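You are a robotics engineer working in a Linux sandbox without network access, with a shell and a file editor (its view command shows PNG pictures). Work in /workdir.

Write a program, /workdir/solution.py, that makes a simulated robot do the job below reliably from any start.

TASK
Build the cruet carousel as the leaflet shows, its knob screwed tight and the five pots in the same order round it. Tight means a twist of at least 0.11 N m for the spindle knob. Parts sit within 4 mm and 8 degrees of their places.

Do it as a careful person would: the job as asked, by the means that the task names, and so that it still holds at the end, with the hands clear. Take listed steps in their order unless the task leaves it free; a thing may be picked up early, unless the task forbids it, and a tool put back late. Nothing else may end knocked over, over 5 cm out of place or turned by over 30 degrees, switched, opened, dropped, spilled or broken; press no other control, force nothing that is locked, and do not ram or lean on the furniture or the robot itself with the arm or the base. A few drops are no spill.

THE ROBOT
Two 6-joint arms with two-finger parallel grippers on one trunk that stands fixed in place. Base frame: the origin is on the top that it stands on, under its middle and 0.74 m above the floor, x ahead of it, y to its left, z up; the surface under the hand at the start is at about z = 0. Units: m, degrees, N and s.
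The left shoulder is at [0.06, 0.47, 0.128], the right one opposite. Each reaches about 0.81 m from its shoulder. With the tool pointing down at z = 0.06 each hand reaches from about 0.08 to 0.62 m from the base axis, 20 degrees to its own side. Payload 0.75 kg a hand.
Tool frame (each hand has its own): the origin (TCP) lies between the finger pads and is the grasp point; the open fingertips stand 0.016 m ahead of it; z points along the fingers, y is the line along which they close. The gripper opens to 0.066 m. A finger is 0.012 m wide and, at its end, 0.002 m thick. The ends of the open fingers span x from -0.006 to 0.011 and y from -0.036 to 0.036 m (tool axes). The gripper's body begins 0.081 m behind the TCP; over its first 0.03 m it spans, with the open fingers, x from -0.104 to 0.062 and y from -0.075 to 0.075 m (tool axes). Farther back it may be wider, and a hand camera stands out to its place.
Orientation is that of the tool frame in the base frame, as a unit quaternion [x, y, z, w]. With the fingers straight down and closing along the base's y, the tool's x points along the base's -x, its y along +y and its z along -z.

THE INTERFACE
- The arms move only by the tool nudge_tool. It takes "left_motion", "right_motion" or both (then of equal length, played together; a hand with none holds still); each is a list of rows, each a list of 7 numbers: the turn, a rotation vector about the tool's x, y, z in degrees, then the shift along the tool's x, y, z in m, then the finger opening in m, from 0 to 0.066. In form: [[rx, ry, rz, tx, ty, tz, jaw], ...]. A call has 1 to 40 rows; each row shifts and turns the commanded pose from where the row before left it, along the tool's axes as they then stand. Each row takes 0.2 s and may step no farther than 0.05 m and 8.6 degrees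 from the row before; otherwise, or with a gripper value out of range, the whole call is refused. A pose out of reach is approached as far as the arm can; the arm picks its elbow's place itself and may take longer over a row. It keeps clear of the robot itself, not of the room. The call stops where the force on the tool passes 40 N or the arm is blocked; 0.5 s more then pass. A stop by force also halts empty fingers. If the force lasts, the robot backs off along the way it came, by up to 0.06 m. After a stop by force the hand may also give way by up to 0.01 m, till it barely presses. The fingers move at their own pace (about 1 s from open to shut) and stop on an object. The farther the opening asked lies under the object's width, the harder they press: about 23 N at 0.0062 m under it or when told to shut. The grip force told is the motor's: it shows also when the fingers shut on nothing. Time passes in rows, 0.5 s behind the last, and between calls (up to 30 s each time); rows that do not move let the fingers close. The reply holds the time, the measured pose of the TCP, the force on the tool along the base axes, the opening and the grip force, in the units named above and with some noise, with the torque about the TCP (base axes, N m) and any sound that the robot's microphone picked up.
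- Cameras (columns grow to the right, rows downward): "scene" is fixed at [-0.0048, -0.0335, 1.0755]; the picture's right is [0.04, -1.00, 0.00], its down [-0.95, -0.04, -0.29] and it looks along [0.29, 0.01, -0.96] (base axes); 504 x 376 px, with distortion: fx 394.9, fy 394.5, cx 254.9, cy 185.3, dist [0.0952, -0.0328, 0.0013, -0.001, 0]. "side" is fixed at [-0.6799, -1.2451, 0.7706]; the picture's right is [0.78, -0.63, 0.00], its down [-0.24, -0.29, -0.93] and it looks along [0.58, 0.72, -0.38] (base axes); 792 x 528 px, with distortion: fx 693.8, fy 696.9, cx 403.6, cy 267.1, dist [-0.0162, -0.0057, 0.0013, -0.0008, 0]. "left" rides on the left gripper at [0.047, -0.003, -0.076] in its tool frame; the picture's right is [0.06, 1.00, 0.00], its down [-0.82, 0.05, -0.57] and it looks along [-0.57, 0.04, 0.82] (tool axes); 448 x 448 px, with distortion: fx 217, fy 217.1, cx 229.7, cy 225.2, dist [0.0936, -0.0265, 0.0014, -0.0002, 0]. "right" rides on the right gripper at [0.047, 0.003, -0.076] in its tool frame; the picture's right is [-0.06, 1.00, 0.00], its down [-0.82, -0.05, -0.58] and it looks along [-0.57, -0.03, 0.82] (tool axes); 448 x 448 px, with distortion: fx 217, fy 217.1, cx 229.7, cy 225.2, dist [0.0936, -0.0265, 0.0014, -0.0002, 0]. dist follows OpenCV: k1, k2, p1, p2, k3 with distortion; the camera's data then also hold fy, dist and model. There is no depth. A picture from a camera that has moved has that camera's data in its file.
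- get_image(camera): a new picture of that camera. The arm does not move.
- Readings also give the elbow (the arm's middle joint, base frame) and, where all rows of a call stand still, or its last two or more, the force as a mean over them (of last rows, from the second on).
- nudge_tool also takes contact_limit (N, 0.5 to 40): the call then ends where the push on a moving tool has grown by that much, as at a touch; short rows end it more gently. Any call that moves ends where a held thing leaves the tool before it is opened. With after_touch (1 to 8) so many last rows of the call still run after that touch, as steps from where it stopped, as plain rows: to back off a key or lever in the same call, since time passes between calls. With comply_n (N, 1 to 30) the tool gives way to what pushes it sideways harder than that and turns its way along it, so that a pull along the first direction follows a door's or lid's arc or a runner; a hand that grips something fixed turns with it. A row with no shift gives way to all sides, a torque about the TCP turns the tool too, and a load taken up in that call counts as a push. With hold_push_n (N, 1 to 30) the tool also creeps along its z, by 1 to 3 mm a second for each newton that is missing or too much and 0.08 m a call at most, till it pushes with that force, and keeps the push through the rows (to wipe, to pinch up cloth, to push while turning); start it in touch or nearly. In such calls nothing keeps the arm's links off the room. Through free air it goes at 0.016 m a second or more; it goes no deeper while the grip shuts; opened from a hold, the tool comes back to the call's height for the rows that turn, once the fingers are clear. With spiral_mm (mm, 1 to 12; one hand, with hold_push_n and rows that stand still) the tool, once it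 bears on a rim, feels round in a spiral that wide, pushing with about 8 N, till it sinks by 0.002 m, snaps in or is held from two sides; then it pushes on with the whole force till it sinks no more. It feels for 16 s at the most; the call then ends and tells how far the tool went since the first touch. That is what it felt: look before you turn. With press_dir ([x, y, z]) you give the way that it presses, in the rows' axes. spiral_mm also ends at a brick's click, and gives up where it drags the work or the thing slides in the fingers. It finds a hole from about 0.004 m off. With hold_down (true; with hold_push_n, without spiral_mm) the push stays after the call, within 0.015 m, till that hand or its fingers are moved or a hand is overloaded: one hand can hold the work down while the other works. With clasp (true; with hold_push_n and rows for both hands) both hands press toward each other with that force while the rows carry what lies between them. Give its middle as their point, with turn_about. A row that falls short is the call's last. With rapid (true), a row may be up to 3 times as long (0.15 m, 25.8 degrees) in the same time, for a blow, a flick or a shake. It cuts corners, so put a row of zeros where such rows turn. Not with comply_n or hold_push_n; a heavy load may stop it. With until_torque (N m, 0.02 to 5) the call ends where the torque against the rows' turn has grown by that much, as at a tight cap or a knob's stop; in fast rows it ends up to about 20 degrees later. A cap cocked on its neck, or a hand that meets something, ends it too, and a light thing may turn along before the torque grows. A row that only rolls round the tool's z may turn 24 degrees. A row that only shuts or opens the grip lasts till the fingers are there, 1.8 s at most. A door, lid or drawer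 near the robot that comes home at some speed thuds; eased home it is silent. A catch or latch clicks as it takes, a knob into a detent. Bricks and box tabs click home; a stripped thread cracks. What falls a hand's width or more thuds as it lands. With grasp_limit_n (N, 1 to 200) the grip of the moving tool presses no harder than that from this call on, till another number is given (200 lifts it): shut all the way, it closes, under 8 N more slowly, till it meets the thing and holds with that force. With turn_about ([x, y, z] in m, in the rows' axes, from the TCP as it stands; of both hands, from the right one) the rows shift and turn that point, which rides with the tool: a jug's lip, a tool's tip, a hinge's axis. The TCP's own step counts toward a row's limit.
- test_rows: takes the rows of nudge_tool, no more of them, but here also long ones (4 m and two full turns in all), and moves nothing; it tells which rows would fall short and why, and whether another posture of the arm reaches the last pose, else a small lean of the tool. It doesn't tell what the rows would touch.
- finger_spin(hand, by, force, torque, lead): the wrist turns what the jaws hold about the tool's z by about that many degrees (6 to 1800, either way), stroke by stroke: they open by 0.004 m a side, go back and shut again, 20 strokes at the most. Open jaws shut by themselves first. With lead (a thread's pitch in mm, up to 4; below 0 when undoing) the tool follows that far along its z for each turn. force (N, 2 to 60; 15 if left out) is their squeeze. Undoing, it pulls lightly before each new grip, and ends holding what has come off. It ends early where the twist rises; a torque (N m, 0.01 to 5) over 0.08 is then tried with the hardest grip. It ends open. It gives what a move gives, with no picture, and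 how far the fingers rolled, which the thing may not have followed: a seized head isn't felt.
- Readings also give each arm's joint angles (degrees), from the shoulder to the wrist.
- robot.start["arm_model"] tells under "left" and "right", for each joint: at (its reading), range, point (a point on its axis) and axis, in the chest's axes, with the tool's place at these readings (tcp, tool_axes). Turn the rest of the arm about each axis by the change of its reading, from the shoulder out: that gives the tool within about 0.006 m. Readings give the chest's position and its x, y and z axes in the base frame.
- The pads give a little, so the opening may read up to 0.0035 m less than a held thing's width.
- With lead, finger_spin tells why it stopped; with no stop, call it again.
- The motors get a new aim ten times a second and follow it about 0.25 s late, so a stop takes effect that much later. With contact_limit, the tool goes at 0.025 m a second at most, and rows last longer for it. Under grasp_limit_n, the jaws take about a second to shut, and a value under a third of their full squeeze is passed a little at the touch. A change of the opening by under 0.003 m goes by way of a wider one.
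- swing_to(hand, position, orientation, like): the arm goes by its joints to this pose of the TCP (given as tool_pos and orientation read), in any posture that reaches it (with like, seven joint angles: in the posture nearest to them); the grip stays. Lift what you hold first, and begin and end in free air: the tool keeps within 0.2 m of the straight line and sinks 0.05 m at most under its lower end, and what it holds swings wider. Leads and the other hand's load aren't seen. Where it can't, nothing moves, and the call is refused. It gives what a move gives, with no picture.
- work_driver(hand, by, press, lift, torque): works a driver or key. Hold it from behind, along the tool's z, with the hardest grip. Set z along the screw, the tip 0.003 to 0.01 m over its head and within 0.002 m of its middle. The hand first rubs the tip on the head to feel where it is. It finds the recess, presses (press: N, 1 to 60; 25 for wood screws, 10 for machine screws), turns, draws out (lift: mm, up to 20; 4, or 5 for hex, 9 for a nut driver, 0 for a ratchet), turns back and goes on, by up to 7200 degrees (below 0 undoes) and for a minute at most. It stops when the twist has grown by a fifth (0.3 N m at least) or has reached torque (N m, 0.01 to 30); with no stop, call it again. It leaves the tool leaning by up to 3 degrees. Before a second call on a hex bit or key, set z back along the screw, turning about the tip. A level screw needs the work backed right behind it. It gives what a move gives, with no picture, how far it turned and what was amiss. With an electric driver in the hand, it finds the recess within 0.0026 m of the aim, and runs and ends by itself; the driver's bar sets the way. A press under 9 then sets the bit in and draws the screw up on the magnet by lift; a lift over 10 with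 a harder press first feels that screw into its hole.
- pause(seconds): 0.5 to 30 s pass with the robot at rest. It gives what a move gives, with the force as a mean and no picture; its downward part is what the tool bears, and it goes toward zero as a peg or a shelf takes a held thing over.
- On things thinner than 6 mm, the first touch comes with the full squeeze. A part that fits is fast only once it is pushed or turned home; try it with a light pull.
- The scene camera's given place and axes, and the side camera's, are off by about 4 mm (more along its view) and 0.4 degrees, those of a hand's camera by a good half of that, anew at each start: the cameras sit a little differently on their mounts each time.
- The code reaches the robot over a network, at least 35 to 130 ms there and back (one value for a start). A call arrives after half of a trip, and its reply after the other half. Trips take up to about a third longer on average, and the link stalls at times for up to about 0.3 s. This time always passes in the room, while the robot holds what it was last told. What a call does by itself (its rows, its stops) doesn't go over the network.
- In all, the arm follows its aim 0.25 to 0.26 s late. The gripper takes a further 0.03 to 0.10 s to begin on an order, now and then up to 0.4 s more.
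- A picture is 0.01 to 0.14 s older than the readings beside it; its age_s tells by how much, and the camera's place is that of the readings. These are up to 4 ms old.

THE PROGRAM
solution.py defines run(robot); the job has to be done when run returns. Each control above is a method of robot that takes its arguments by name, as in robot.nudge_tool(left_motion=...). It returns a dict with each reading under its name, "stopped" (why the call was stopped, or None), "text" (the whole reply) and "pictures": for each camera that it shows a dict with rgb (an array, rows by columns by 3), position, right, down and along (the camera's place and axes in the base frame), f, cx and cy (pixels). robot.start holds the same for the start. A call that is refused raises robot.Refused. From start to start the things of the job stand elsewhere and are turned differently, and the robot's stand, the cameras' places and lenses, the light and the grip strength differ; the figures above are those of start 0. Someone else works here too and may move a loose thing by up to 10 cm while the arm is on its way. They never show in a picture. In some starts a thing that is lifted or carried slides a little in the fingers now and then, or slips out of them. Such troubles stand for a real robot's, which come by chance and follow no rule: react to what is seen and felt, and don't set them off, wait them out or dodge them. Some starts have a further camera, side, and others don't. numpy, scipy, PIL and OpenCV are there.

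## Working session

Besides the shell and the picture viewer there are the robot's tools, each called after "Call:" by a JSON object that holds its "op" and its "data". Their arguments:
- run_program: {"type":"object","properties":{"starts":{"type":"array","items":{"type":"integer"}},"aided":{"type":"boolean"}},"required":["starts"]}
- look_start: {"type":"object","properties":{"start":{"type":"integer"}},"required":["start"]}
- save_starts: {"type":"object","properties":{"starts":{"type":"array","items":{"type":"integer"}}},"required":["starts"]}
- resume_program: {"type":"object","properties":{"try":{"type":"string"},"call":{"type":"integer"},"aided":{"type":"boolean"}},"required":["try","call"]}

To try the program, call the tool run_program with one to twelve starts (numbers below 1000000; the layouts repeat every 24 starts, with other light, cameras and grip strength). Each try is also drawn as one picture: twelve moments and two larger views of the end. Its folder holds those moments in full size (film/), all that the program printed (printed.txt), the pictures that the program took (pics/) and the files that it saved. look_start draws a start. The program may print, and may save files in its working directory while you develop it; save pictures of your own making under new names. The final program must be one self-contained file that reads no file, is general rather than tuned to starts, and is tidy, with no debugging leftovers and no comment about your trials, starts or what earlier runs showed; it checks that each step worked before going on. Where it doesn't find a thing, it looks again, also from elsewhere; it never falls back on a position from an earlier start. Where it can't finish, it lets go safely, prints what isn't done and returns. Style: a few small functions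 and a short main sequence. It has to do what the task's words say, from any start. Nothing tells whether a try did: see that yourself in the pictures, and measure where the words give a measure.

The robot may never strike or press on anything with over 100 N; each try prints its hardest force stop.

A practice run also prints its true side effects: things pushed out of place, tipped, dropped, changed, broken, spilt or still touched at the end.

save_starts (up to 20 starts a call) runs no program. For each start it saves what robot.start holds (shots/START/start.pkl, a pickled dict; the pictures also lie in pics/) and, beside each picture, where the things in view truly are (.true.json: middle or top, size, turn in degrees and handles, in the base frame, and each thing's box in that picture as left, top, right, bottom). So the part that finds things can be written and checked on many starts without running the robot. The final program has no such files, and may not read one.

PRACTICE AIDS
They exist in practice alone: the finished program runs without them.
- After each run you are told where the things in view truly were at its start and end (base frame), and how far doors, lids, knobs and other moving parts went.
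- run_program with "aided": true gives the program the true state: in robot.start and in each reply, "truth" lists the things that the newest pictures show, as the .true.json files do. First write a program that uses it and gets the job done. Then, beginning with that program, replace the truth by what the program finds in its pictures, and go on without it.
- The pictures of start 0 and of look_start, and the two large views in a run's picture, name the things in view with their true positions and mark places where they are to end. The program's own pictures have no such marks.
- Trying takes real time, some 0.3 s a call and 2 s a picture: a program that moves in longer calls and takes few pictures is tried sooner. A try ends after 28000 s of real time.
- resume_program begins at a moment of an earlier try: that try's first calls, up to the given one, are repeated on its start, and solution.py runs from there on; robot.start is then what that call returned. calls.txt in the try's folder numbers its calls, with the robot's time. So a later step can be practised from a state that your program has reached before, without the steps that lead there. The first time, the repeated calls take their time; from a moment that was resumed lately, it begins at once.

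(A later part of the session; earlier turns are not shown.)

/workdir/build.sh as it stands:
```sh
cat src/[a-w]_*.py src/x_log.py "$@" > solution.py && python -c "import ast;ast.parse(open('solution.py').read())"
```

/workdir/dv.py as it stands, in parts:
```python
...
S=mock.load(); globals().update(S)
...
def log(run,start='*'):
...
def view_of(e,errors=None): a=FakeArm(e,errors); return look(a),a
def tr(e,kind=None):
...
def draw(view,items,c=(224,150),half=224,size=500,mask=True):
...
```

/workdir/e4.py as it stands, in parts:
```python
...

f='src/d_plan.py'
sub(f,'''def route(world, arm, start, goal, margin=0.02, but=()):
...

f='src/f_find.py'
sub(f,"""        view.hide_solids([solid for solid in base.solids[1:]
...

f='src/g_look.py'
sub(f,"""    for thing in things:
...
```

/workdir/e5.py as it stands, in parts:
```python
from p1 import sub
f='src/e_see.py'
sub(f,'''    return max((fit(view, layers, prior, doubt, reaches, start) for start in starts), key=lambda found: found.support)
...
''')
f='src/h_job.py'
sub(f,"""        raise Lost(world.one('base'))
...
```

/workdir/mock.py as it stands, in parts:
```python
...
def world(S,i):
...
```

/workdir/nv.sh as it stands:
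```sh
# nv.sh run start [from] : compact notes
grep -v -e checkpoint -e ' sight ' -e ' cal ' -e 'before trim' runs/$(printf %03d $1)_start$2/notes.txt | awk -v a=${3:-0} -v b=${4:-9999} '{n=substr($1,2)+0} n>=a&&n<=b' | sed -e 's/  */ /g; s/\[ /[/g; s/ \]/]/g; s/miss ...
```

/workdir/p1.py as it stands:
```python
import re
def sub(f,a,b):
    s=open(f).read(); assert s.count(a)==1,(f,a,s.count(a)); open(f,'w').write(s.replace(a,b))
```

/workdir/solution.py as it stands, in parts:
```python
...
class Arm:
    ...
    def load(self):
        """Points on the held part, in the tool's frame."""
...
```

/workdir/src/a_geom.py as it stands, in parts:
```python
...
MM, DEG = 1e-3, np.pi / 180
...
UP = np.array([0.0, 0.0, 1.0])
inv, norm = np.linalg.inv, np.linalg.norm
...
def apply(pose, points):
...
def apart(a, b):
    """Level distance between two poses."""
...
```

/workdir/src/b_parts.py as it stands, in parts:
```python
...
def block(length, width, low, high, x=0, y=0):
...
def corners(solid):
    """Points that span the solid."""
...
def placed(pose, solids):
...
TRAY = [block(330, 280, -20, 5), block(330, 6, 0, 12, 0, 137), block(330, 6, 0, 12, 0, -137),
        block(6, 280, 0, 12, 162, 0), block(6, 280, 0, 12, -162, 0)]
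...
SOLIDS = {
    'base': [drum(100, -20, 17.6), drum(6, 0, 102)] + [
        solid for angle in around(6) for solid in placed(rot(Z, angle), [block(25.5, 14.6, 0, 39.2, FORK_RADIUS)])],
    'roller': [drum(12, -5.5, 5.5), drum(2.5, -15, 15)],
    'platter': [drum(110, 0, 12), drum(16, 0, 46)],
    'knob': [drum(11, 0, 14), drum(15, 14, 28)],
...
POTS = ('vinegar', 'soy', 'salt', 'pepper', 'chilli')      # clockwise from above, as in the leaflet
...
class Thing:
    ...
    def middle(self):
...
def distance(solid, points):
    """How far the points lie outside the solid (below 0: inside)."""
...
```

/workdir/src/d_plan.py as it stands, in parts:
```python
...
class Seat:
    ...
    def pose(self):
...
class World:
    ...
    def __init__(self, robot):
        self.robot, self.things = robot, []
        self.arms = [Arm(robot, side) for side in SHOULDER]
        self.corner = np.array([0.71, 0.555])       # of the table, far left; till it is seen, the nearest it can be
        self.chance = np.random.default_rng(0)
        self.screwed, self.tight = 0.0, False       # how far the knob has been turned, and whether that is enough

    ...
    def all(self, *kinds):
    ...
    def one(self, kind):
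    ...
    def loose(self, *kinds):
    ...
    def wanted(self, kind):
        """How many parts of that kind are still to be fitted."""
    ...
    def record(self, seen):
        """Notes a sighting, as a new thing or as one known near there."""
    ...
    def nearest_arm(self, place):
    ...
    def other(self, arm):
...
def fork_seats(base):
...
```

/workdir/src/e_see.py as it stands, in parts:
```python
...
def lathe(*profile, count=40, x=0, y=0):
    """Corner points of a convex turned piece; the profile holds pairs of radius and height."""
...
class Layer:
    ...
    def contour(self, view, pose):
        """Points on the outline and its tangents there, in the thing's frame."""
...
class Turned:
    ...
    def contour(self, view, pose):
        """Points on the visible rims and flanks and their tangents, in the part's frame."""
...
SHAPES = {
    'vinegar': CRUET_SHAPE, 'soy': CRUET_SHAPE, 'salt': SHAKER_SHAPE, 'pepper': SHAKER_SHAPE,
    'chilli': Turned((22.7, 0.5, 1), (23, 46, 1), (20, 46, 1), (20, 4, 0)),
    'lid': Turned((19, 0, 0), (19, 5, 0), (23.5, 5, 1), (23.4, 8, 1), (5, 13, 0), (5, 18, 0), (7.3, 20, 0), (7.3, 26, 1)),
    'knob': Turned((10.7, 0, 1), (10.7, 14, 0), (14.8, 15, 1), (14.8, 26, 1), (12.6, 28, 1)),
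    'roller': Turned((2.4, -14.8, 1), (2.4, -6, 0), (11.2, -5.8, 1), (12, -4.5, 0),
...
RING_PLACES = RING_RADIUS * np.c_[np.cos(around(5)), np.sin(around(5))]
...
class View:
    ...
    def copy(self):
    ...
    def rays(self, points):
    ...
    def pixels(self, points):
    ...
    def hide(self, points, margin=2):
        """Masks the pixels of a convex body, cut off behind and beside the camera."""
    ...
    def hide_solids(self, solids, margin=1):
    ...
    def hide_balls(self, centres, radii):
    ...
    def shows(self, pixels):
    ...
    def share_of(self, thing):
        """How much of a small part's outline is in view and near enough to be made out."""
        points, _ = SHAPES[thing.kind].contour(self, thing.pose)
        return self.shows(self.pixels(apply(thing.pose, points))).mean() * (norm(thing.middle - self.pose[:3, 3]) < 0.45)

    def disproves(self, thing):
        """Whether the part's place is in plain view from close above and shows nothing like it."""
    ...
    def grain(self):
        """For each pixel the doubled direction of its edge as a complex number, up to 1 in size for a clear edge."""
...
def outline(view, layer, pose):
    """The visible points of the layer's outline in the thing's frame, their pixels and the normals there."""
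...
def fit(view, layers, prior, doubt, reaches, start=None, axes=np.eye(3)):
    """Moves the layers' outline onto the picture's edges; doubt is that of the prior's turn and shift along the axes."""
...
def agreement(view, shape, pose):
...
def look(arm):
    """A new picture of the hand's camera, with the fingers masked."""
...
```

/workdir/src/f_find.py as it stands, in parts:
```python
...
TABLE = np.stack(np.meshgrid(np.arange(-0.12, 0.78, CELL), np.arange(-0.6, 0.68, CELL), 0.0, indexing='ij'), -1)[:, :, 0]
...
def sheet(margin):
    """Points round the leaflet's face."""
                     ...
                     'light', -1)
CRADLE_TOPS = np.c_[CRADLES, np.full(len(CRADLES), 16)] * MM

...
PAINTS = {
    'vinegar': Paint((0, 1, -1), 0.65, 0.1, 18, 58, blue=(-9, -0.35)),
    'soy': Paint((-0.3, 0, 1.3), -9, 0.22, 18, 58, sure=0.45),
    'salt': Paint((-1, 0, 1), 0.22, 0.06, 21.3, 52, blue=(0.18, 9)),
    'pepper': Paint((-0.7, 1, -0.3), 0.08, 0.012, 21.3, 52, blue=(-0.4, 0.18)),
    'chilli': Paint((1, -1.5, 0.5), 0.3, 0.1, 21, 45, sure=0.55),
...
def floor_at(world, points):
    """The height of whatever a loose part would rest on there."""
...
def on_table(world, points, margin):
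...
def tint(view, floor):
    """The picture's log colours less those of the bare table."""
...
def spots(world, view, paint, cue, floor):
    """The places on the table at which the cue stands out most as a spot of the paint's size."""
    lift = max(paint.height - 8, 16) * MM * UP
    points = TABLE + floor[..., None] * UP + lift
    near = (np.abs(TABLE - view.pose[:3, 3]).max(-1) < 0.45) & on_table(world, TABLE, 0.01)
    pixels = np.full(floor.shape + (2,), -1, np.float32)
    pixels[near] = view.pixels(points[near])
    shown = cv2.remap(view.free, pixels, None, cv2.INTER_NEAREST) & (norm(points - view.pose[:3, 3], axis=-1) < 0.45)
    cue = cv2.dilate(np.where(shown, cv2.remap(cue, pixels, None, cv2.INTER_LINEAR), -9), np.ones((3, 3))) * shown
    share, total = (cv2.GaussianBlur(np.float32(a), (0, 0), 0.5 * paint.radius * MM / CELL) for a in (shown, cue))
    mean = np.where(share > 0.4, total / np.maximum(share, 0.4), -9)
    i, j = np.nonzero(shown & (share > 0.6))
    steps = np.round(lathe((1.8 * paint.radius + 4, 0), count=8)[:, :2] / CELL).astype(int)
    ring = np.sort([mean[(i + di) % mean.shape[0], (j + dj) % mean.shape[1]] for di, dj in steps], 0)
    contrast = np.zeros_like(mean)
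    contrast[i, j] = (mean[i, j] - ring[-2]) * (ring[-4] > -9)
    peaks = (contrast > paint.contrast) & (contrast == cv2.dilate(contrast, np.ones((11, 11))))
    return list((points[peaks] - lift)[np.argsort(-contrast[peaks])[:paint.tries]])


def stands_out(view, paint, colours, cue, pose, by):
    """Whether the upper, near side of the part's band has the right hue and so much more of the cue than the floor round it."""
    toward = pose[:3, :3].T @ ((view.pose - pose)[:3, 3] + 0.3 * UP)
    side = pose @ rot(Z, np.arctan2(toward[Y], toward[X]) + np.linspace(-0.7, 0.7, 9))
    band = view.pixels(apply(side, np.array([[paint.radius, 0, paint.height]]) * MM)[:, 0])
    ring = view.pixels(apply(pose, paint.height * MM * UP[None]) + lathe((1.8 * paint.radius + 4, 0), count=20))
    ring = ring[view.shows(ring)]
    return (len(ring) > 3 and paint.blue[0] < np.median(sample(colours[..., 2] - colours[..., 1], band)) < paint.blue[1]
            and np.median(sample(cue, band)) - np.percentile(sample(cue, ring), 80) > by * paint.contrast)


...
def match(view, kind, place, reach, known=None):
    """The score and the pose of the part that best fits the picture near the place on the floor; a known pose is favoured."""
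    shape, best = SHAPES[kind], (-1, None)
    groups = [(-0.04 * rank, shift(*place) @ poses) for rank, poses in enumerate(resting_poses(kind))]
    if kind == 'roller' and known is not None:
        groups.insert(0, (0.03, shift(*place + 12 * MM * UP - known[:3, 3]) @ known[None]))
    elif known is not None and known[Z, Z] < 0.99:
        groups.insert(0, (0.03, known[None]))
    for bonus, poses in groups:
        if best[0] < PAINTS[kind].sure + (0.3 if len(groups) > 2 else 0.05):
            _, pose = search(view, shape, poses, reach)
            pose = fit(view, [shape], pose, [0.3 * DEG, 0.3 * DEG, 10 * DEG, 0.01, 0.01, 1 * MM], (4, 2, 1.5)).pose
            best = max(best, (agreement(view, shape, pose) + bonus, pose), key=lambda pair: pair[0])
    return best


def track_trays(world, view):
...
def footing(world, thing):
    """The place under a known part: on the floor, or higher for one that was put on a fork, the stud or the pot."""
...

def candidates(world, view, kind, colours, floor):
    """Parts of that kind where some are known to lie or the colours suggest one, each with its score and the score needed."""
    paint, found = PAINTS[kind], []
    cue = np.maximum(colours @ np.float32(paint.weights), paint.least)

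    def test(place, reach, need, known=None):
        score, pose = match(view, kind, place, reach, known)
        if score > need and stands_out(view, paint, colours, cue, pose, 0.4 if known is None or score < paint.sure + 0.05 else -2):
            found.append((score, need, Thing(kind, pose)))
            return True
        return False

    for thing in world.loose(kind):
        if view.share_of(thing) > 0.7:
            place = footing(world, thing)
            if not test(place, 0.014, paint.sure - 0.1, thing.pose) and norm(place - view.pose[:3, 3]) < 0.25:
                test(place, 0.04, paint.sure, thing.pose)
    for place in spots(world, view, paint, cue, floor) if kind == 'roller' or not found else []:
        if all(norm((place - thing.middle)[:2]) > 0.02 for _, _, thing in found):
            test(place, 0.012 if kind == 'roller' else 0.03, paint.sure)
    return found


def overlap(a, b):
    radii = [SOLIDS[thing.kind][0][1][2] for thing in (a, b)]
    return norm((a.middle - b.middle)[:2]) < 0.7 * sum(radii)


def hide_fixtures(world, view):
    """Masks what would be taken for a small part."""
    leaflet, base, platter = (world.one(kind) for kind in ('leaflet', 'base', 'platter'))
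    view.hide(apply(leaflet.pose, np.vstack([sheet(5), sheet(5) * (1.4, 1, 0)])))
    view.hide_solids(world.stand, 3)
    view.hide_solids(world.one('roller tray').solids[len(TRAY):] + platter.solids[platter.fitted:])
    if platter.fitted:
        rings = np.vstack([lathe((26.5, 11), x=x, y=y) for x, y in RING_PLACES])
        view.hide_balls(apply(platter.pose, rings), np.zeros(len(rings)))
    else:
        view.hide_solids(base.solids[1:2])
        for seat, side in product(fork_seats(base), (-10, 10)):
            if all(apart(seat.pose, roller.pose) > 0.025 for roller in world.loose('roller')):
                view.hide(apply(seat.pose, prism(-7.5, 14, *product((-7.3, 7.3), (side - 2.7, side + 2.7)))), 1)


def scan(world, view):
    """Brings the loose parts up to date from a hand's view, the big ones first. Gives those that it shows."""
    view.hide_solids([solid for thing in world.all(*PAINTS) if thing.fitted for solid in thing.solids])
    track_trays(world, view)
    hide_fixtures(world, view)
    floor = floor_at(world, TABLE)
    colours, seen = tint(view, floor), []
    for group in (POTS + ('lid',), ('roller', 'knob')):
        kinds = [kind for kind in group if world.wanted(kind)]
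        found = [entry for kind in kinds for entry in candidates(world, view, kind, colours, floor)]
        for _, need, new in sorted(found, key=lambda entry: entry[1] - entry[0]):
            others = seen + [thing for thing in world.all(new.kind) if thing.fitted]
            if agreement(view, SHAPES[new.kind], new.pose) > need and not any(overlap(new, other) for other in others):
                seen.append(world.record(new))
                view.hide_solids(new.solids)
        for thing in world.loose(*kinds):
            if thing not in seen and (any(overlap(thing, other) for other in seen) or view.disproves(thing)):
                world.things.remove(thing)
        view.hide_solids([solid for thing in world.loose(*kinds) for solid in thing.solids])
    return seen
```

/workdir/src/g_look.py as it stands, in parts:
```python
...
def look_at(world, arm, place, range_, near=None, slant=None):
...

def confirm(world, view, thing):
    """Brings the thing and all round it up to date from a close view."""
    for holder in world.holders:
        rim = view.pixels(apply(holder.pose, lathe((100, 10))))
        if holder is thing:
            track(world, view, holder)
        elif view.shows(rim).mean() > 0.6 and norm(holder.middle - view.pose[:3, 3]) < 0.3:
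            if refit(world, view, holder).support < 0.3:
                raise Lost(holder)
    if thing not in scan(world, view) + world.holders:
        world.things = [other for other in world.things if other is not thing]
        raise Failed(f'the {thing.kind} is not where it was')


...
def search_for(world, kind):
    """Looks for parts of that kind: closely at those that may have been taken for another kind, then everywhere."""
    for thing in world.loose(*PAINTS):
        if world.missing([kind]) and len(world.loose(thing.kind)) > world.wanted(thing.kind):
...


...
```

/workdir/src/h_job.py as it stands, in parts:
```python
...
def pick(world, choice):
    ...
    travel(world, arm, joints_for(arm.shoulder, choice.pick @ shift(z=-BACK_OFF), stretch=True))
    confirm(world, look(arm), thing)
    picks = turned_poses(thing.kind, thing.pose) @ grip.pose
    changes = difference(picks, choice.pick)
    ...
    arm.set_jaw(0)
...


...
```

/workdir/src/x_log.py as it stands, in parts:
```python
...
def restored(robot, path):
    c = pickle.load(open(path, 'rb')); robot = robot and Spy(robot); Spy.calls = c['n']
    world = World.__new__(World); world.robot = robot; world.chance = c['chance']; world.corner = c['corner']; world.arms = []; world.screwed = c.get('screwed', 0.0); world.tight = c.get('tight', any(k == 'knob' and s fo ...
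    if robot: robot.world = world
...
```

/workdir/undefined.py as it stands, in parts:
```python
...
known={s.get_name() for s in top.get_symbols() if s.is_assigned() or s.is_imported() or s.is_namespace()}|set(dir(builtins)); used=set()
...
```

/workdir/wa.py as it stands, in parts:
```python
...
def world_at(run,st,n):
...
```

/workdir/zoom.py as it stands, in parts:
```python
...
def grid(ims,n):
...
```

View /workdir/v/c.png

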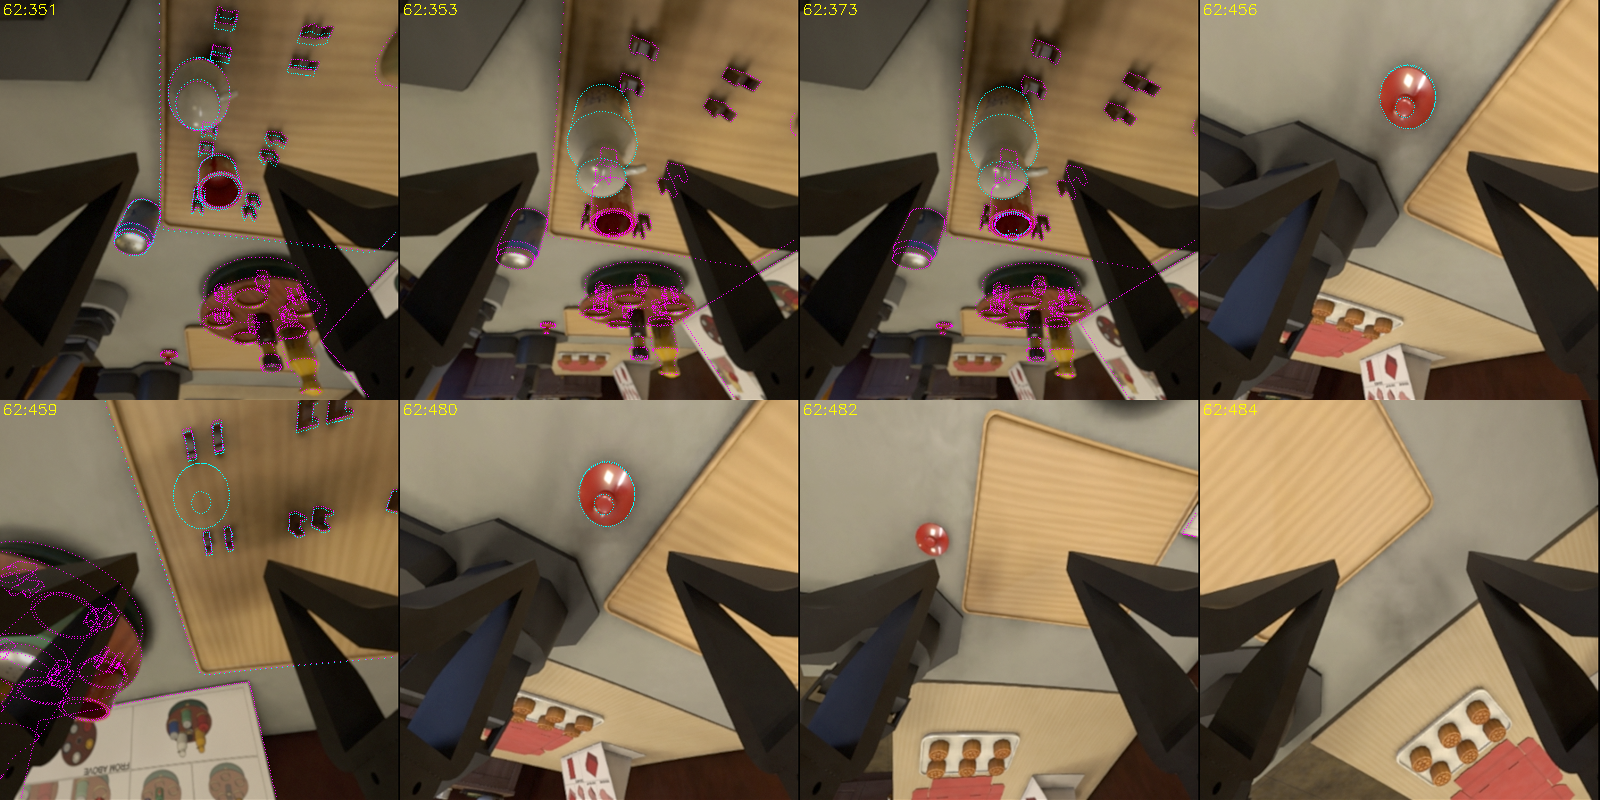

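```bash
cd /workdir && python t39.py soy 25:62:353,373 | grep known; python t39.py lid 25:62:456,480 | grep known; cat > t52.py <<'E'
"""replays scan at every 'not where it was' and compares with the truth"""
from wa import *
import re
for d in sorted(glob.glob('runs/0%s_start*'%sys.argv[1])):
  run,st=int(d[5:8]),d.split('start')[1]
  ns=[(int(m[1]),m[2]) for m in re.finditer(r'#(\d+) TROUBLE the (\w+) is not where',open(d+'/notes.txt').read())]
  ns=[x for x in ns if x[1] not in ('platter','base')][:int(sys.argv[2])]
  if not ns: continue
  L=log(run,st); import wa; wa.log=lambda *a:L
  for n,kind in ns:
    e=[e for e in L if e['n']==n][0]
    if e['name']!='get_image': continue
    w=world_at(run,st,n); v,a=view_of(e)
    cen=lambda t: norm(v.rays(t.middle))
    th=min(w.loose(kind),key=cen); before=th.middle.copy()
    T=[Thing(k,p) for k,p in tr(e,kind)]; dist=min([norm(t.middle-before) for t in T]+[9])
    ok=th in scan(w,v)
    print(run,st,n,kind,'truth %.0f mm away'%(dist/MM),'FOUND' if ok else 'not found', '<<<<<' if (dist<0.025)!=ok else '')
E
python t52.py 25 9
```

```text
353 known [207.25 362.53  34.66] share 0.94 score 0.47 False False
373 known [206.98 362.01  34.79] share 0.94 score 0.49 False False
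456 known [  95.92 -298.16    5.91] share 1.00 score 0.83 False True
480 known [  95.62 -298.58    5.98] share 1.00 score 0.83 False True
25 33 124 roller truth 3 mm away not found <<<<<
25 33 156 roller truth 173 mm away not found 
25 33 377 pepper truth 21 mm away not found <<<<<
25 34 332 pepper truth 19 mm away not found <<<<<
25 35 165 roller truth 185 mm away not found 
25 36 75 roller truth 4 mm away FOUND 
25 39 81 roller truth 207 mm away not found 
25 39 151 roller truth 204 mm away not found 
25 39 153 roller truth 247 mm away not found 
25 39 222 roller truth 65 mm away not found 
25 39 249 roller truth 47 mm away not found 
25 39 260 roller truth 33 mm away not found 
25 39 294 roller truth 5 mm away not found <<<<<
25 39 304 roller truth 44 mm away not found 
25 43 107 roller truth 3 mm away FOUND 
25 43 174 roller truth 4 mm away FOUND 
25 43 196 roller truth 3 mm away FOUND 
25 43 202 roller truth 3 mm away FOUND 
25 43 208 roller truth 3 mm away FOUND 
25 43 214 roller truth 3 mm away FOUND 
25 43 220 roller truth 3 mm away FOUND 
25 43 226 roller truth 3 mm away FOUND 
25 43 232 roller truth 3 mm away FOUND 
25 46 110 roller truth 6 mm away FOUND 
25 46 162 roller truth 514 mm away not found 
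25 46 174 roller truth 128 mm away not found 
25 46 259 roller truth 5 mm away FOUND 
25 46 269 roller truth 5 mm away FOUND 
25 46 319 roller truth 5 mm away FOUND 
25 46 357 roller truth 6 mm away FOUND 
25 46 439 roller truth 6 mm away FOUND 
25 46 463 roller truth 5 mm away FOUND 
25 51 56 roller truth 3 mm away FOUND 
25 51 80 roller truth 53 mm away not found 
25 51 116 roller truth 4 mm away FOUND 
25 51 153 roller truth 4 mm away FOUND 
25 51 162 roller truth 3 mm away FOUND 
25 51 190 roller truth 3 mm away FOUND 
25 51 216 roller truth 6 mm away FOUND 
25 51 237 roller truth 3 mm away FOUND 
25 51 389 vinegar truth 6 mm away not found <<<<<
25 62 353 soy truth 1 mm away not found <<<<<
25 62 373 soy truth 1 mm away not found <<<<<
25 62 456 lid truth 6 mm away FOUND 
25 62 459 lid truth 538 mm away not found 
25 62 480 lid truth 7 mm away FOUND 
```

```bash
cd /workdir && python ev.py 400 224 25:33:124 25:34:332 25:39:220,222,249,260,294,304; sh nv.sh 25 39 196 312 | grep -v -e sweep -e refit | cut -c1-120
```

```text
#220 TROUBLE no grip on the roller is free
#222 TROUBLE the roller is not where it was
#249 TROUBLE the roller is not where it was
#260 TROUBLE the roller is not where it was
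#292 choice roller left 11.31 0.011 43.95 False
#294 TROUBLE the roller is not where it was
#304 TROUBLE the roller is not where it was
```

View /workdir/v/c.png

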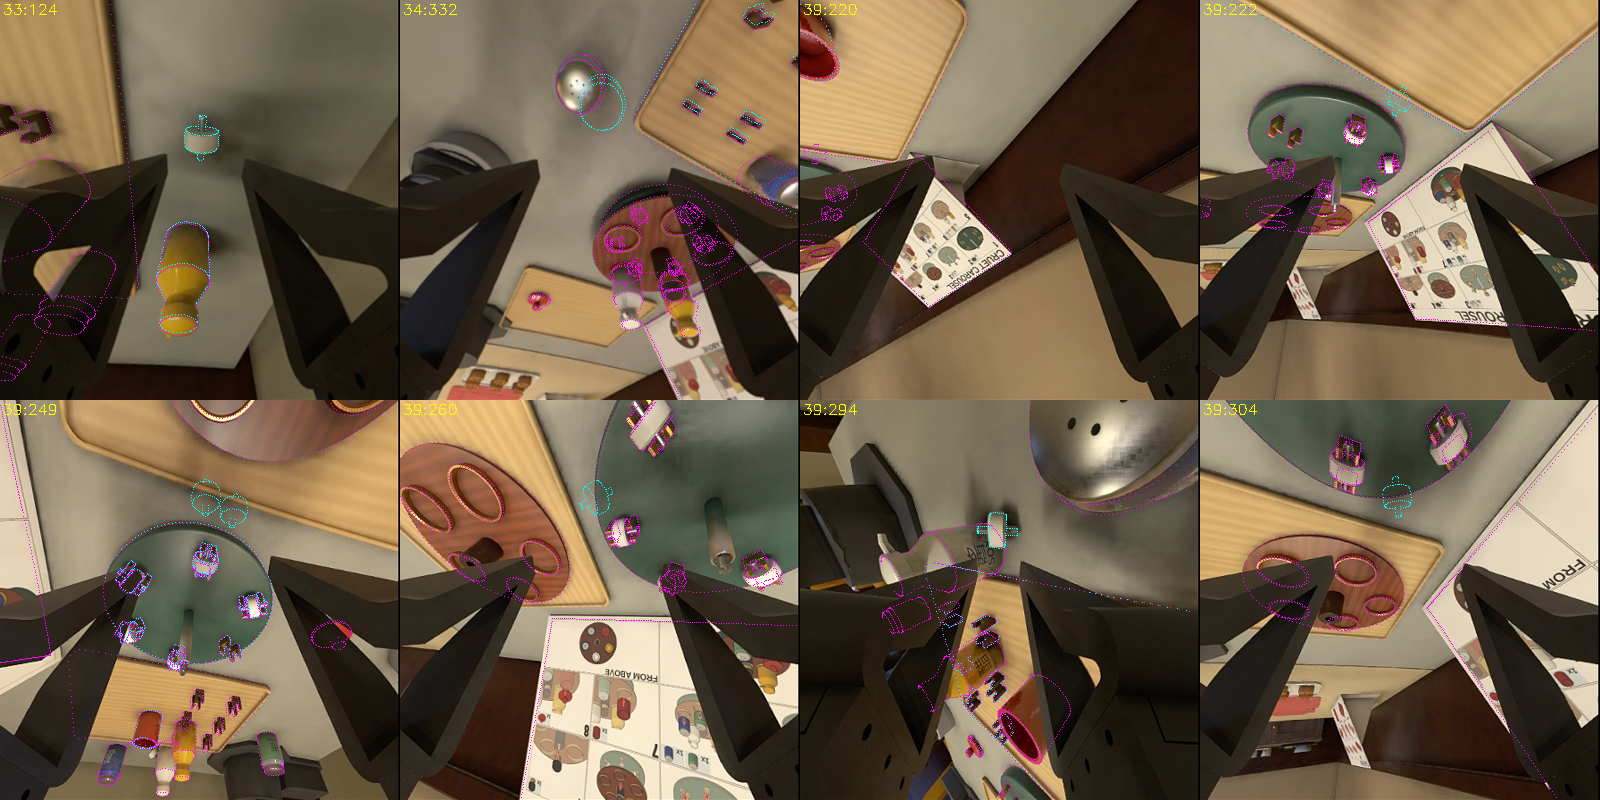

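```bash
cd /workdir && python - <<'E'
from p1 import sub
f='src/f_find.py'
s=open(f).read()
a=s.index('def candidates(world'); 
new='''def overlap(a, b):
    radii = [SOLIDS[thing.kind][0][1][2] for thing in (a, b)]
    return norm((a.middle - b.middle)[:2]) < 0.7 * sum(radii)


def fixtures(world):
    """The solids, other than loose parts, that rise above the floors."""
    base, platter = world.one('base'), world.one('platter')
    solids = world.one('roller tray').solids[len(TRAY):] + platter.solids[platter.fitted:]
    if not platter.fitted:
        bare = [seat for seat in fork_seats(base) if all(apart(seat.pose, other.pose) > 0.025 for other in world.loose('roller'))]
        solids += base.solids[1:2] + [solid for seat in bare for solid in placed(seat.pose, FORK_POSTS)]
    shown = [thing for thing in world.all(*PAINTS) if thing.fitted and not (thing.kind == 'roller' and platter.fitted)]
    return solids + [solid for thing in shown for solid in thing.solids]


def cleared(world, view):
    """A copy of the view with all masked that would be taken for a loose part."""
    view = view.copy()
    view.hide(apply(world.one('leaflet').pose, np.vstack([sheet(5), sheet(5) * (1.4, 1, 0)])))
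    view.hide_solids(world.stand, 3)
    view.hide_solids(fixtures(world))
    return view


def sight_of(world, view, thing):
    """A copy of the view with only that masked which stands between the camera and the thing."""
    points = np.vstack([corners(solid) for solid in thing.solids])
    rays = np.linspace(points, view.pose[:3, 3], 40)[:24]
    parts = [solid for other in world.loose(*PAINTS) if not overlap(other, thing) for solid in other.solids]
    view = view.copy()
    view.hide_solids([solid for solid in world.stand + world.one('leaflet').solids + fixtures(world) + parts
                      if distance(solid, rays).min() < 2 * MM])
    return view


def candidates(world, whole, view, kind, colours, floor, trusted):
    """Parts of that kind where some are known to lie or the colours suggest one: score, score needed, part, whether known."""
    paint, found = PAINTS[kind], []
    cue = np.maximum(colours @ np.float32(paint.weights), paint.least)

    def test(sight, place, reach, known=None):
        steady = sight is not view
        need, (score, pose) = paint.sure - 0.1 * steady, match(sight, kind, place, reach, known and known.pose)
        by = 0.4 if known is None or score < paint.sure + 0.05 else -2
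        if score > need and (steady and known is trusted or stands_out(sight, paint, colours, cue, pose, by)):
            found.append((score, need, Thing(kind, pose), steady))
            return True
        return False

    for thing in world.loose(kind):
        if whole.share_of(thing) > 0.7:
            sight, place = sight_of(world, whole, thing), footing(world, thing)
            if sight.share_of(thing) > 0.7 and not test(sight, place, 0.014, thing) and norm(place - view.pose[:3, 3]) < 0.25:
                test(view, place, 0.04, thing)
    for place in spots(world, view, paint, cue, floor) if kind == 'roller' or not found else []:
        if all(norm((place - entry[2].middle)[:2]) > 0.02 for entry in found):
            test(view, place, 0.012 if kind == 'roller' else 0.03)
    return found


def scan(world, whole, trusted=None):
    """Brings the loose parts up to date from a hand's view, the big ones first. Gives those that it shows.

    The trusted part has just been made out, so its outline will do, whatever the hand's shadow does to its colour.
    """
    track_trays(world, whole)
    view, floor, seen = cleared(world, whole), floor_at(world, TABLE), []
    colours = tint(view, floor)
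    for group in (POTS + ('lid',), ('roller', 'knob')):
        kinds = [kind for kind in group if world.wanted(kind)]
        found = [entry for kind in kinds for entry in candidates(world, whole, view, kind, colours, floor, trusted)]
        for _, need, new, steady in sorted(found, key=lambda entry: entry[1] - entry[0]):
            others = seen + [thing for thing in world.all(new.kind) if thing.fitted]
            if (not any(overlap(new, other) for other in others)
                    and agreement(sight_of(world, whole, new) if steady else view, SHAPES[new.kind], new.pose) > need):
                seen.append(world.record(new))
                view.hide_solids(new.solids)
        for thing in world.loose(*kinds):
            if thing not in seen and (any(overlap(thing, other) for other in seen) or view.disproves(thing)):
                world.things.remove(thing)
        view.hide_solids([solid for thing in world.loose(*kinds) for solid in thing.solids])
    return seen
'''
open(f,'w').write(s[:a]+new)
sub(f,'''    near = (np.abs(TABLE - view.pose[:3, 3]).max(-1) < 0.45) & on_table(world, TABLE, 0.01)
''','''    near = (np.abs(TABLE - view.pose[:3, 3]).max(-1) < 0.45) & on_table(world, TABLE, 0.01)
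    rings = apply(world.one('platter').pose, np.vstack([lathe((26.5, 11), x=x, y=y) for x, y in RING_PLACES]))
    view = view.copy()
    view.hide_balls(rings, np.zeros(len(rings)))
''')
sub(f,'''CRADLE_TOPS =''','''FORK_POSTS = [block(21.5, 14.6, z - 2.7, z + 2.7, 3.25) for z in (-10, 10)]      # in the frame of their roller
CRADLE_TOPS =''')
sub('src/e_see.py','''        return self.shows(self.pixels(apply(thing.pose, points))).mean() * (norm(thing.middle - self.pose[:3, 3]) < 0.45)
''','''        return self.shows(self.pixels(apply(thing.pose, points))).mean()
''')
sub('src/e_see.py','''        points, _ = SHAPES[thing.kind].contour(self, thing.pose)
''','''        if norm(thing.middle - self.pose[:3, 3]) > 0.45:
            return 0
        points, _ = SHAPES[thing.kind].contour(self, thing.pose)
''')
sub('src/g_look.py','''def confirm(world, view, thing):''','''def confirm(world, view, thing, trusted=False):''')
sub('src/g_look.py','''    if thing not in scan(world, view) + world.holders:
        world.things = [other for other in world.things if other is not thing]
''','''    if thing not in scan(world, view, thing if trusted else None) + world.holders:
        world.things, world.missed = [other for other in world.things if other is not thing], thing
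''')
sub('src/g_look.py','''    """Looks for parts of that kind: closely at those that may have been taken for another kind, then everywhere."""
''','''    """Looks for parts of that kind: round the last place of one, at parts that may have been mistaken, then everywhere."""
    if world.missed and world.missed.kind == kind:
        place, world.missed = world.missed.middle, None
        scan(world, look_at(world, world.nearest_arm(place), place, 0.3))
''')
sub('src/d_plan.py','''        self.robot, self.things = robot, []
''','''        self.robot, self.things, self.missed = robot, [], None
''')
sub('src/h_job.py','''    confirm(world, look(arm), thing)
    picks''','''    confirm(world, look(arm), thing, trusted=True)
    picks''')
sub('src/x_log.py',"world.arms = []; ","world.arms = []; world.missed = None; ")
E
sed -i 's/ok=th in scan(w,v)/ok=th in scan(w,v,th if a.width<0.06 or norm(th.middle-a.tool[:3,3])<0.075 else None)/' t52.py; sh build.sh m5.py; python undefined.py; python t52.py 25 9 | grep '<<'; grep -l "full.pkl" *.py; head -c 1800 $(grep -l "full.pkl" *.py | tail -1)
```

```text
unused ['LOG', '_', 'fork', 'run', 'true_pose']
25 33 377 pepper truth 21 mm away not found <<<<<
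25 34 332 pepper truth 19 mm away not found <<<<<
25 39 151 roller truth 204 mm away FOUND <<<<<
25 39 294 roller truth 5 mm away not found <<<<<
t15.py
t9.py
from dv import *
FULL=pickle.load(open('full.pkl','rb'))
def samples(kinds,runs=((17,22),(17,15),(17,38),(17,27),(12,0),(16,0),(10,0))):
    for run,st in runs:
        for e in log(run,st):
            if e['name']!='get_image' or e['kw']['camera']=='scene' or 'arms' not in e: continue
            v,a=view_of(e,FULL.get((st,e['kw']['camera'])) if run==17 else None)
            if not a.errors.any(): continue
            for k,p in tr(e):
                if k in kinds:
                    mid=placed(p,SOLIDS[k])[0][0][:3,3]
                    yield run,st,e,v,a,k,p,norm(mid-v.pose[:3,3]),mid
if __name__=='__main__':
  ims=[]
  for run,st,e,v,a,k,p,r,mid in samples(sys.argv[1].split(','),((17,22),(17,15),(17,38),(17,27))):
    if e.get('tag')!=k or r>0.23 or norm(v.pixels(mid)-(229,130))>40: continue
    t=time.time()
    poses=shift(*p[:3,3])@rot(Z,around(36)/2*1)@rot(Y,np.pi/2) if k=='roller' else p[None]
    sc,q=search(v,SHAPES[k],poses[::2] if k=='roller' else poses,0.015)
    t1=time.time()
    f=fit(v,[SHAPES[k]],q,[1*DEG,1*DEG,1,0.02,0.02,0.5*MM],(3,2,1.5))
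    sc2,_=search(v,SHAPES[k],f.pose[None],0)
    print(st,k,'%.2f %.2f %.2f'%(sc,sc2,f.support),f.count,(f.pose-p)[:3,3]/MM,round((heading(f.pose,Z)-heading(p,Z)+np.pi/2)%np.pi/DEG-90,1) if k=='roller' else '','%.3f %.3f'%(t1-t,time.time()-t1))
    u=v.pixels(mid)
    ims.append(draw(v,[([SHAPES[k]],f.pose,(255,0,255))],u,30 if k=='roller' else 55,240))
  cv2.imwrite('v/c.png',grid(ims,8 if len(ims)>16 else 4))
```

```bash
cd /workdir && cat > t39.py <<'E'
from wa import *
import wa
ims=[]
for spec in sys.argv[1:]:
  kind,run,st,ns=spec.split(':'); L=log(int(run),st); wa.log=lambda *a:L
  for n in map(int,ns.split(',')):
    w=world_at(int(run),st,n); e=[e for e in L if e['n']==n][0]; whole,a=view_of(e); v=shown=cleared(w,whole)
    floor=floor_at(w,TABLE); col=tint(v,floor); paint=PAINTS[kind]; cue=np.maximum(col@np.float32(paint.weights),paint.least); it=[]
    for t in w.loose(kind):
        if whole.share_of(t)>0.5:
            s=sight_of(w,whole,t)
            for vv,reach in ((s,0.014),(v,0.04)):
                sc,p=match(vv,kind,footing(w,t),reach,t.pose); print(n,'known',t.middle/MM,'share %.2f score %.2f'%(vv.share_of(t),sc),stands_out(vv,paint,col,cue,p,0.4),stands_out(vv,paint,col,cue,p,-2),'tilt %.0f'%(np.arccos(p[2,2])/DEG)); it.append(([SHAPES[kind]],p,(255,255,0)))
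            shown=s
    for pl in spots(w,v,paint,cue,floor):
        sc,p=match(v,kind,pl,0.012 if kind=='roller' else 0.03)
        if sc>paint.sure-0.25+0.15*(kind=='roller'): print(n,'spot',pl/MM,'%.2f'%sc,stands_out(v,paint,col,cue,p,0.4),'tilt %.0f'%(np.arccos(p[2,2])/DEG)); it.append(([SHAPES[kind]],p,(255,0,255)))
    ims.append(draw(shown,it,(224,160),160,500))
cv2.imwrite('v/c.png',grid(ims,min(3,len(ims))))
E
python t39.py pepper:25:33:377,469,479,579 roller:25:39:151,294
```

```text
377 known [197.06  63.99  76.2 ] share 1.00 score 0.37 False True tilt 0
377 known [197.06  63.99  76.2 ] share 1.00 score 0.28 True True tilt 0
377 spot [177.   75.   49.7] 0.39 False tilt 0
469 spot [171.   87.   49.7] 0.48 False tilt 90
479 spot [171.   93.   49.7] 0.41 True tilt 90
579 spot [156.   90.   49.7] 0.40 False tilt 0
579 spot [120.  51.   0.] 0.28 False tilt 90
151 known [ 143.86 -211.6    11.94] share 1.00 score 0.38 False True tilt 90
151 known [ 143.86 -211.6    11.94] share 1.00 score 0.57 False True tilt 46
151 known [ 150.28 -167.78   11.73] share 1.00 score 0.29 False False tilt 90
151 known [ 150.28 -167.78   11.73] share 1.00 score 0.33 False True tilt 90
151 spot [ 180.   -210.      4.94] 0.56 False tilt 46
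151 spot [ 138. -225.    0.] 0.35 False tilt 90
294 known [306.06 480.16  11.87] share 0.51 score 0.42 True True tilt 90
294 known [306.06 480.16  11.87] share 1.00 score 0.66 True True tilt 46
294 spot [381. 510.   0.] 0.41 True tilt 46
294 spot [309. 477.   0.] 0.39 True tilt 90
294 spot [354.  264.    4.9] 0.33 True tilt 46
294 spot [357.  225.    4.9] 0.27 False tilt 46
```

View /workdir/v/c.png

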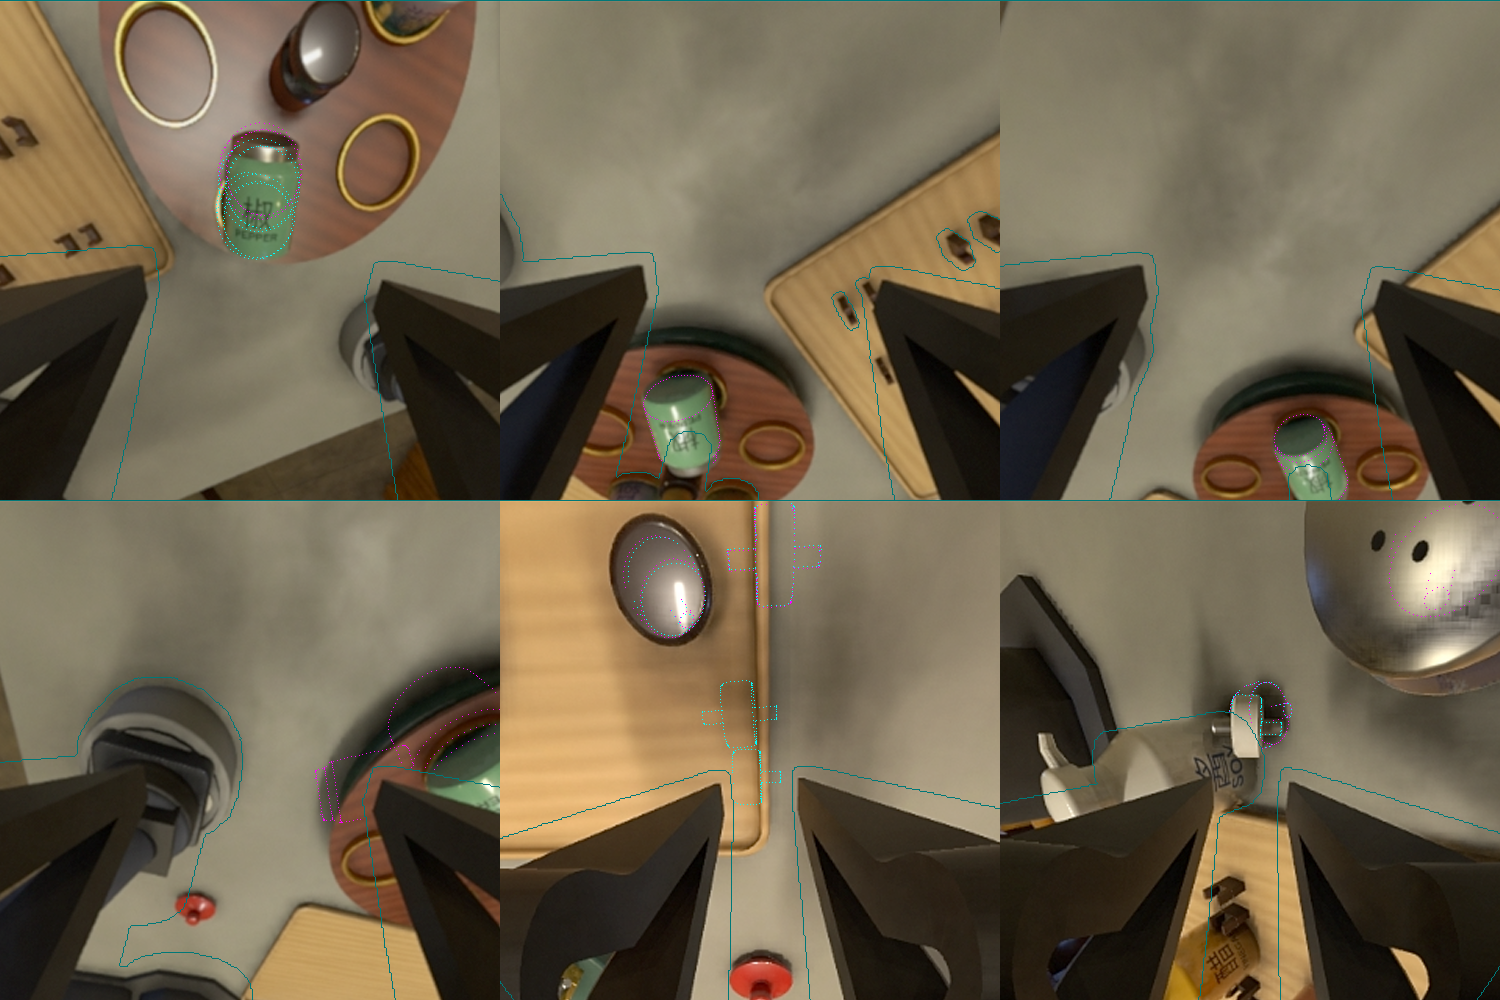

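```bash
cd /workdir && python - <<'E'
from p1 import sub
f='src/f_find.py'
sub(f,'''view.pose[:3, 3], 40)[:24]''','''view.pose[:3, 3], 40)[1:24]''')
sub(f,'''distance(solid, rays).min() < 2 * MM])''','''distance(solid, rays).min() < 0])''')
sub(f,'''            pose = fit(view, [shape], pose, [0.3 * DEG, 0.3 * DEG, 10 * DEG, 0.01, 0.01, 1 * MM], (4, 2, 1.5)).pose
''','''            tilt, height = (6 * DEG, 3 * MM) if kind in POTS and pose[Z, Z] < 0.7 else (0.3 * DEG, 1 * MM)
            pose = fit(view, [shape], pose, [tilt, tilt, 10 * DEG, 0.01, 0.01, height], (4, 2, 1.5)).pose
''')
sub(f,'''    band = view.pixels(apply(side, np.array([[paint.radius, 0, paint.height]]) * MM)[:, 0])
    ring = view.pixels(apply(pose, paint.height * MM * UP[None]) + lathe((1.8 * paint.radius + 4, 0), count=20))
''','''    radius, height = (23, 30) if paint.height > 30 and pose[Z, Z] < 0.7 else (paint.radius, paint.height)     # a lying pot
    band = view.pixels(apply(side, np.array([[radius, 0, height]]) * MM)[:, 0])
    ring = view.pixels(apply(pose, height * MM * UP[None]) + lathe((1.8 * radius + 4, 0), count=20))
''')
E
sh build.sh m5.py; python t39.py pepper:25:33:377,469,479 roller:25:39:294 | cut -c1-100
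cat > t53.py <<'E'
"""all accepted candidates in replayed scans, with score, one-sidedness and whether true"""
from wa import *
import wa,re
def lop(view,shape,pose):
    _,px,n=outline(view,shape,pose)
    if len(px)<3: return 0
    e=(n@(1,-1j))**2; u,v=(px+0.5).astype(int).T; a=(view.grain[v,u]*e).real
    return abs(np.mean((a-a.mean())*e))
out=[]; part=int(sys.argv[2])
orig=S['candidates']
for d in sorted(glob.glob('runs/0%s_start*'%sys.argv[1]))[part::2]:
  run,st=int(d[5:8]),d.split('start')[1]; L=log(run,st); wa.log=lambda *a:L
  txt=open(d+'/notes.txt').read()
  ns=sorted({int(m[1]) for m in re.finditer(r'#(\d+) (choice|sweep|pick change|TROUBLE the \w+ is not where)',txt)})
  ns=[n for n in ns if n<420][::2]
  for e in L:
    if e['n'] not in ns or e['name']!='get_image' or e['kw']['camera']=='scene': continue
    w=world_at(run,st,e['n']); v,a=view_of(e); T=[Thing(k,p) for k,p in tr(e) if k in PAINTS]; rec={}
    def cands(world,whole,view,kind,*r):
        f=orig(world,whole,view,kind,*r)
        for sc,need,t,steady in f: rec[id(t.pose)]=(sc,lop(sight_of(world,whole,t) if steady else view,SHAPES[kind],t.pose),steady,t.pose)
        return f
    S['candidates']=cands
    for t in scan(w,v):
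        sc,l,steady,_=rec[id(t.pose)]
        dist=min([norm(x.middle-t.middle) for x in T if x.kind==t.kind]+[9])
        out.append((st,e['n'],t.kind,sc,l,steady,norm(t.middle-v.pose[:3,3]),dist,t.pose[2,2]))
pickle.dump(out,open('lop%d.pkl'%part,'wb'))
E
(timeout 560 python t53.py 25 0 & timeout 560 python t53.py 25 1; wait); ls -la lop*.pkl
```

```text
377 known [197.06  63.99  76.2 ] share 1.00 score 0.37 False True tilt 0
377 known [197.06  63.99  76.2 ] share 1.00 score 0.50 True True tilt 79
377 spot [177.   75.   49.7] 0.39 False tilt 0
469 spot [171.   87.   49.7] 0.50 True tilt 92
479 spot [171.   93.   49.7] 0.47 True tilt 89
294 known [306.06 480.16  11.87] share 1.00 score 0.66 True True tilt 46
294 known [306.06 480.16  11.87] share 1.00 score 0.66 True True tilt 46
294 spot [381. 510.   0.] 0.41 True tilt 46
294 spot [309. 477.   0.] 0.39 True tilt 90
294 spot [354.  264.    4.9] 0.33 True tilt 46
294 spot [357.  225.    4.9] 0.27 False tilt 46ls: cannot access 'lop*.pkl': No such file or directory
```

```bash
cd /workdir && export OMP_NUM_THREADS=1 OPENBLAS_NUM_THREADS=1; cp solution.py /tmp/sol_snapshot.py; (nohup python t53.py 25 0 >t53_0.log 2>&1 &) ; (nohup python t53.py 25 1 > t53_1.log 2>&1 &); sleep 5; sh nv.sh 25 41 | grep -e TROUBLE -e survey -e choice | cut -c1-200 | head -14; python - <<'E'
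import json,glob
for f in ['shots/17/pics/000_scene.true.json']+glob.glob('shots/17/*scene*.json'):
    try: t=json.load(open(f))
    except Exception as e: continue
    t=t['things'] if isinstance(t,dict) else t
    print([(x['name'],x['centre'],x['yaw']) for x in t if 'roller'!=x['name']]); break
E
ls shots/17 shots/17/pics
```

```text
#8 survey [0.79 0.62] [('leaflet', array([570.05, -15.59]), -2), ('base', array([341.16, -15.66]), -30), ('platter', array([384.21, -284.11]), 20), ('roller tray', array(
#52 choice roller right 2.507 0.024 0.006492 True
#67 choice roller right 8.016 0.024 30.01 True
#86 choice roller left 3.451 0.024 0.05142 True
#102 choice roller left 3.927 0.024 0.151 True
#119 choice roller left 3.412 0.024 0.008737 True
#137 choice roller left 7.119 0.024 10.07 True
#157 choice platter right 0.2757 0.032 0 True
#174 TROUBLE no grip on the knob is free
#176 TROUBLE no grip on the knob is free
#178 TROUBLE no grip on the knob is free
#180 TROUBLE no grip on the knob is free
#182 TROUBLE no grip on the knob is free
#184 TROUBLE no grip on the knob is free
[('cruet stand base', [0.337, -0.015, 0.051], -90.0), ('cruet platter', [0.38, -0.282, 0.028], -71.0), ('soy cruet', [0.239, 0.478, 0.043], -22.0), ('vinegar cruet', [0.485, 0.379, 0.048], 121.0), ('salt shaker', [0.605, 0.271, 0.032], 13.0), ('pepper shaker', [0.64, 0.43, 0.032], -49.0), ('chilli pot', [0.406, 0.286, 0.028], 13.0), ('chilli pot lid', [0.121, -0.128, 0.014], 85.0), ('spindle knob', [0.503, -0.045, 0.014], -75.0), ('roller tray', [0.371, 0.295, 0.013], -90.0)]
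shots/17:
pics
start.pkl

shots/17/pics:
000_left.json
000_left.png
000_left.true.json
000_right.json
000_right.png
000_right.true.json
000_scene.json
000_scene.png
000_scene.true.json
000_side.json
000_side.png
000_side.true.json
```

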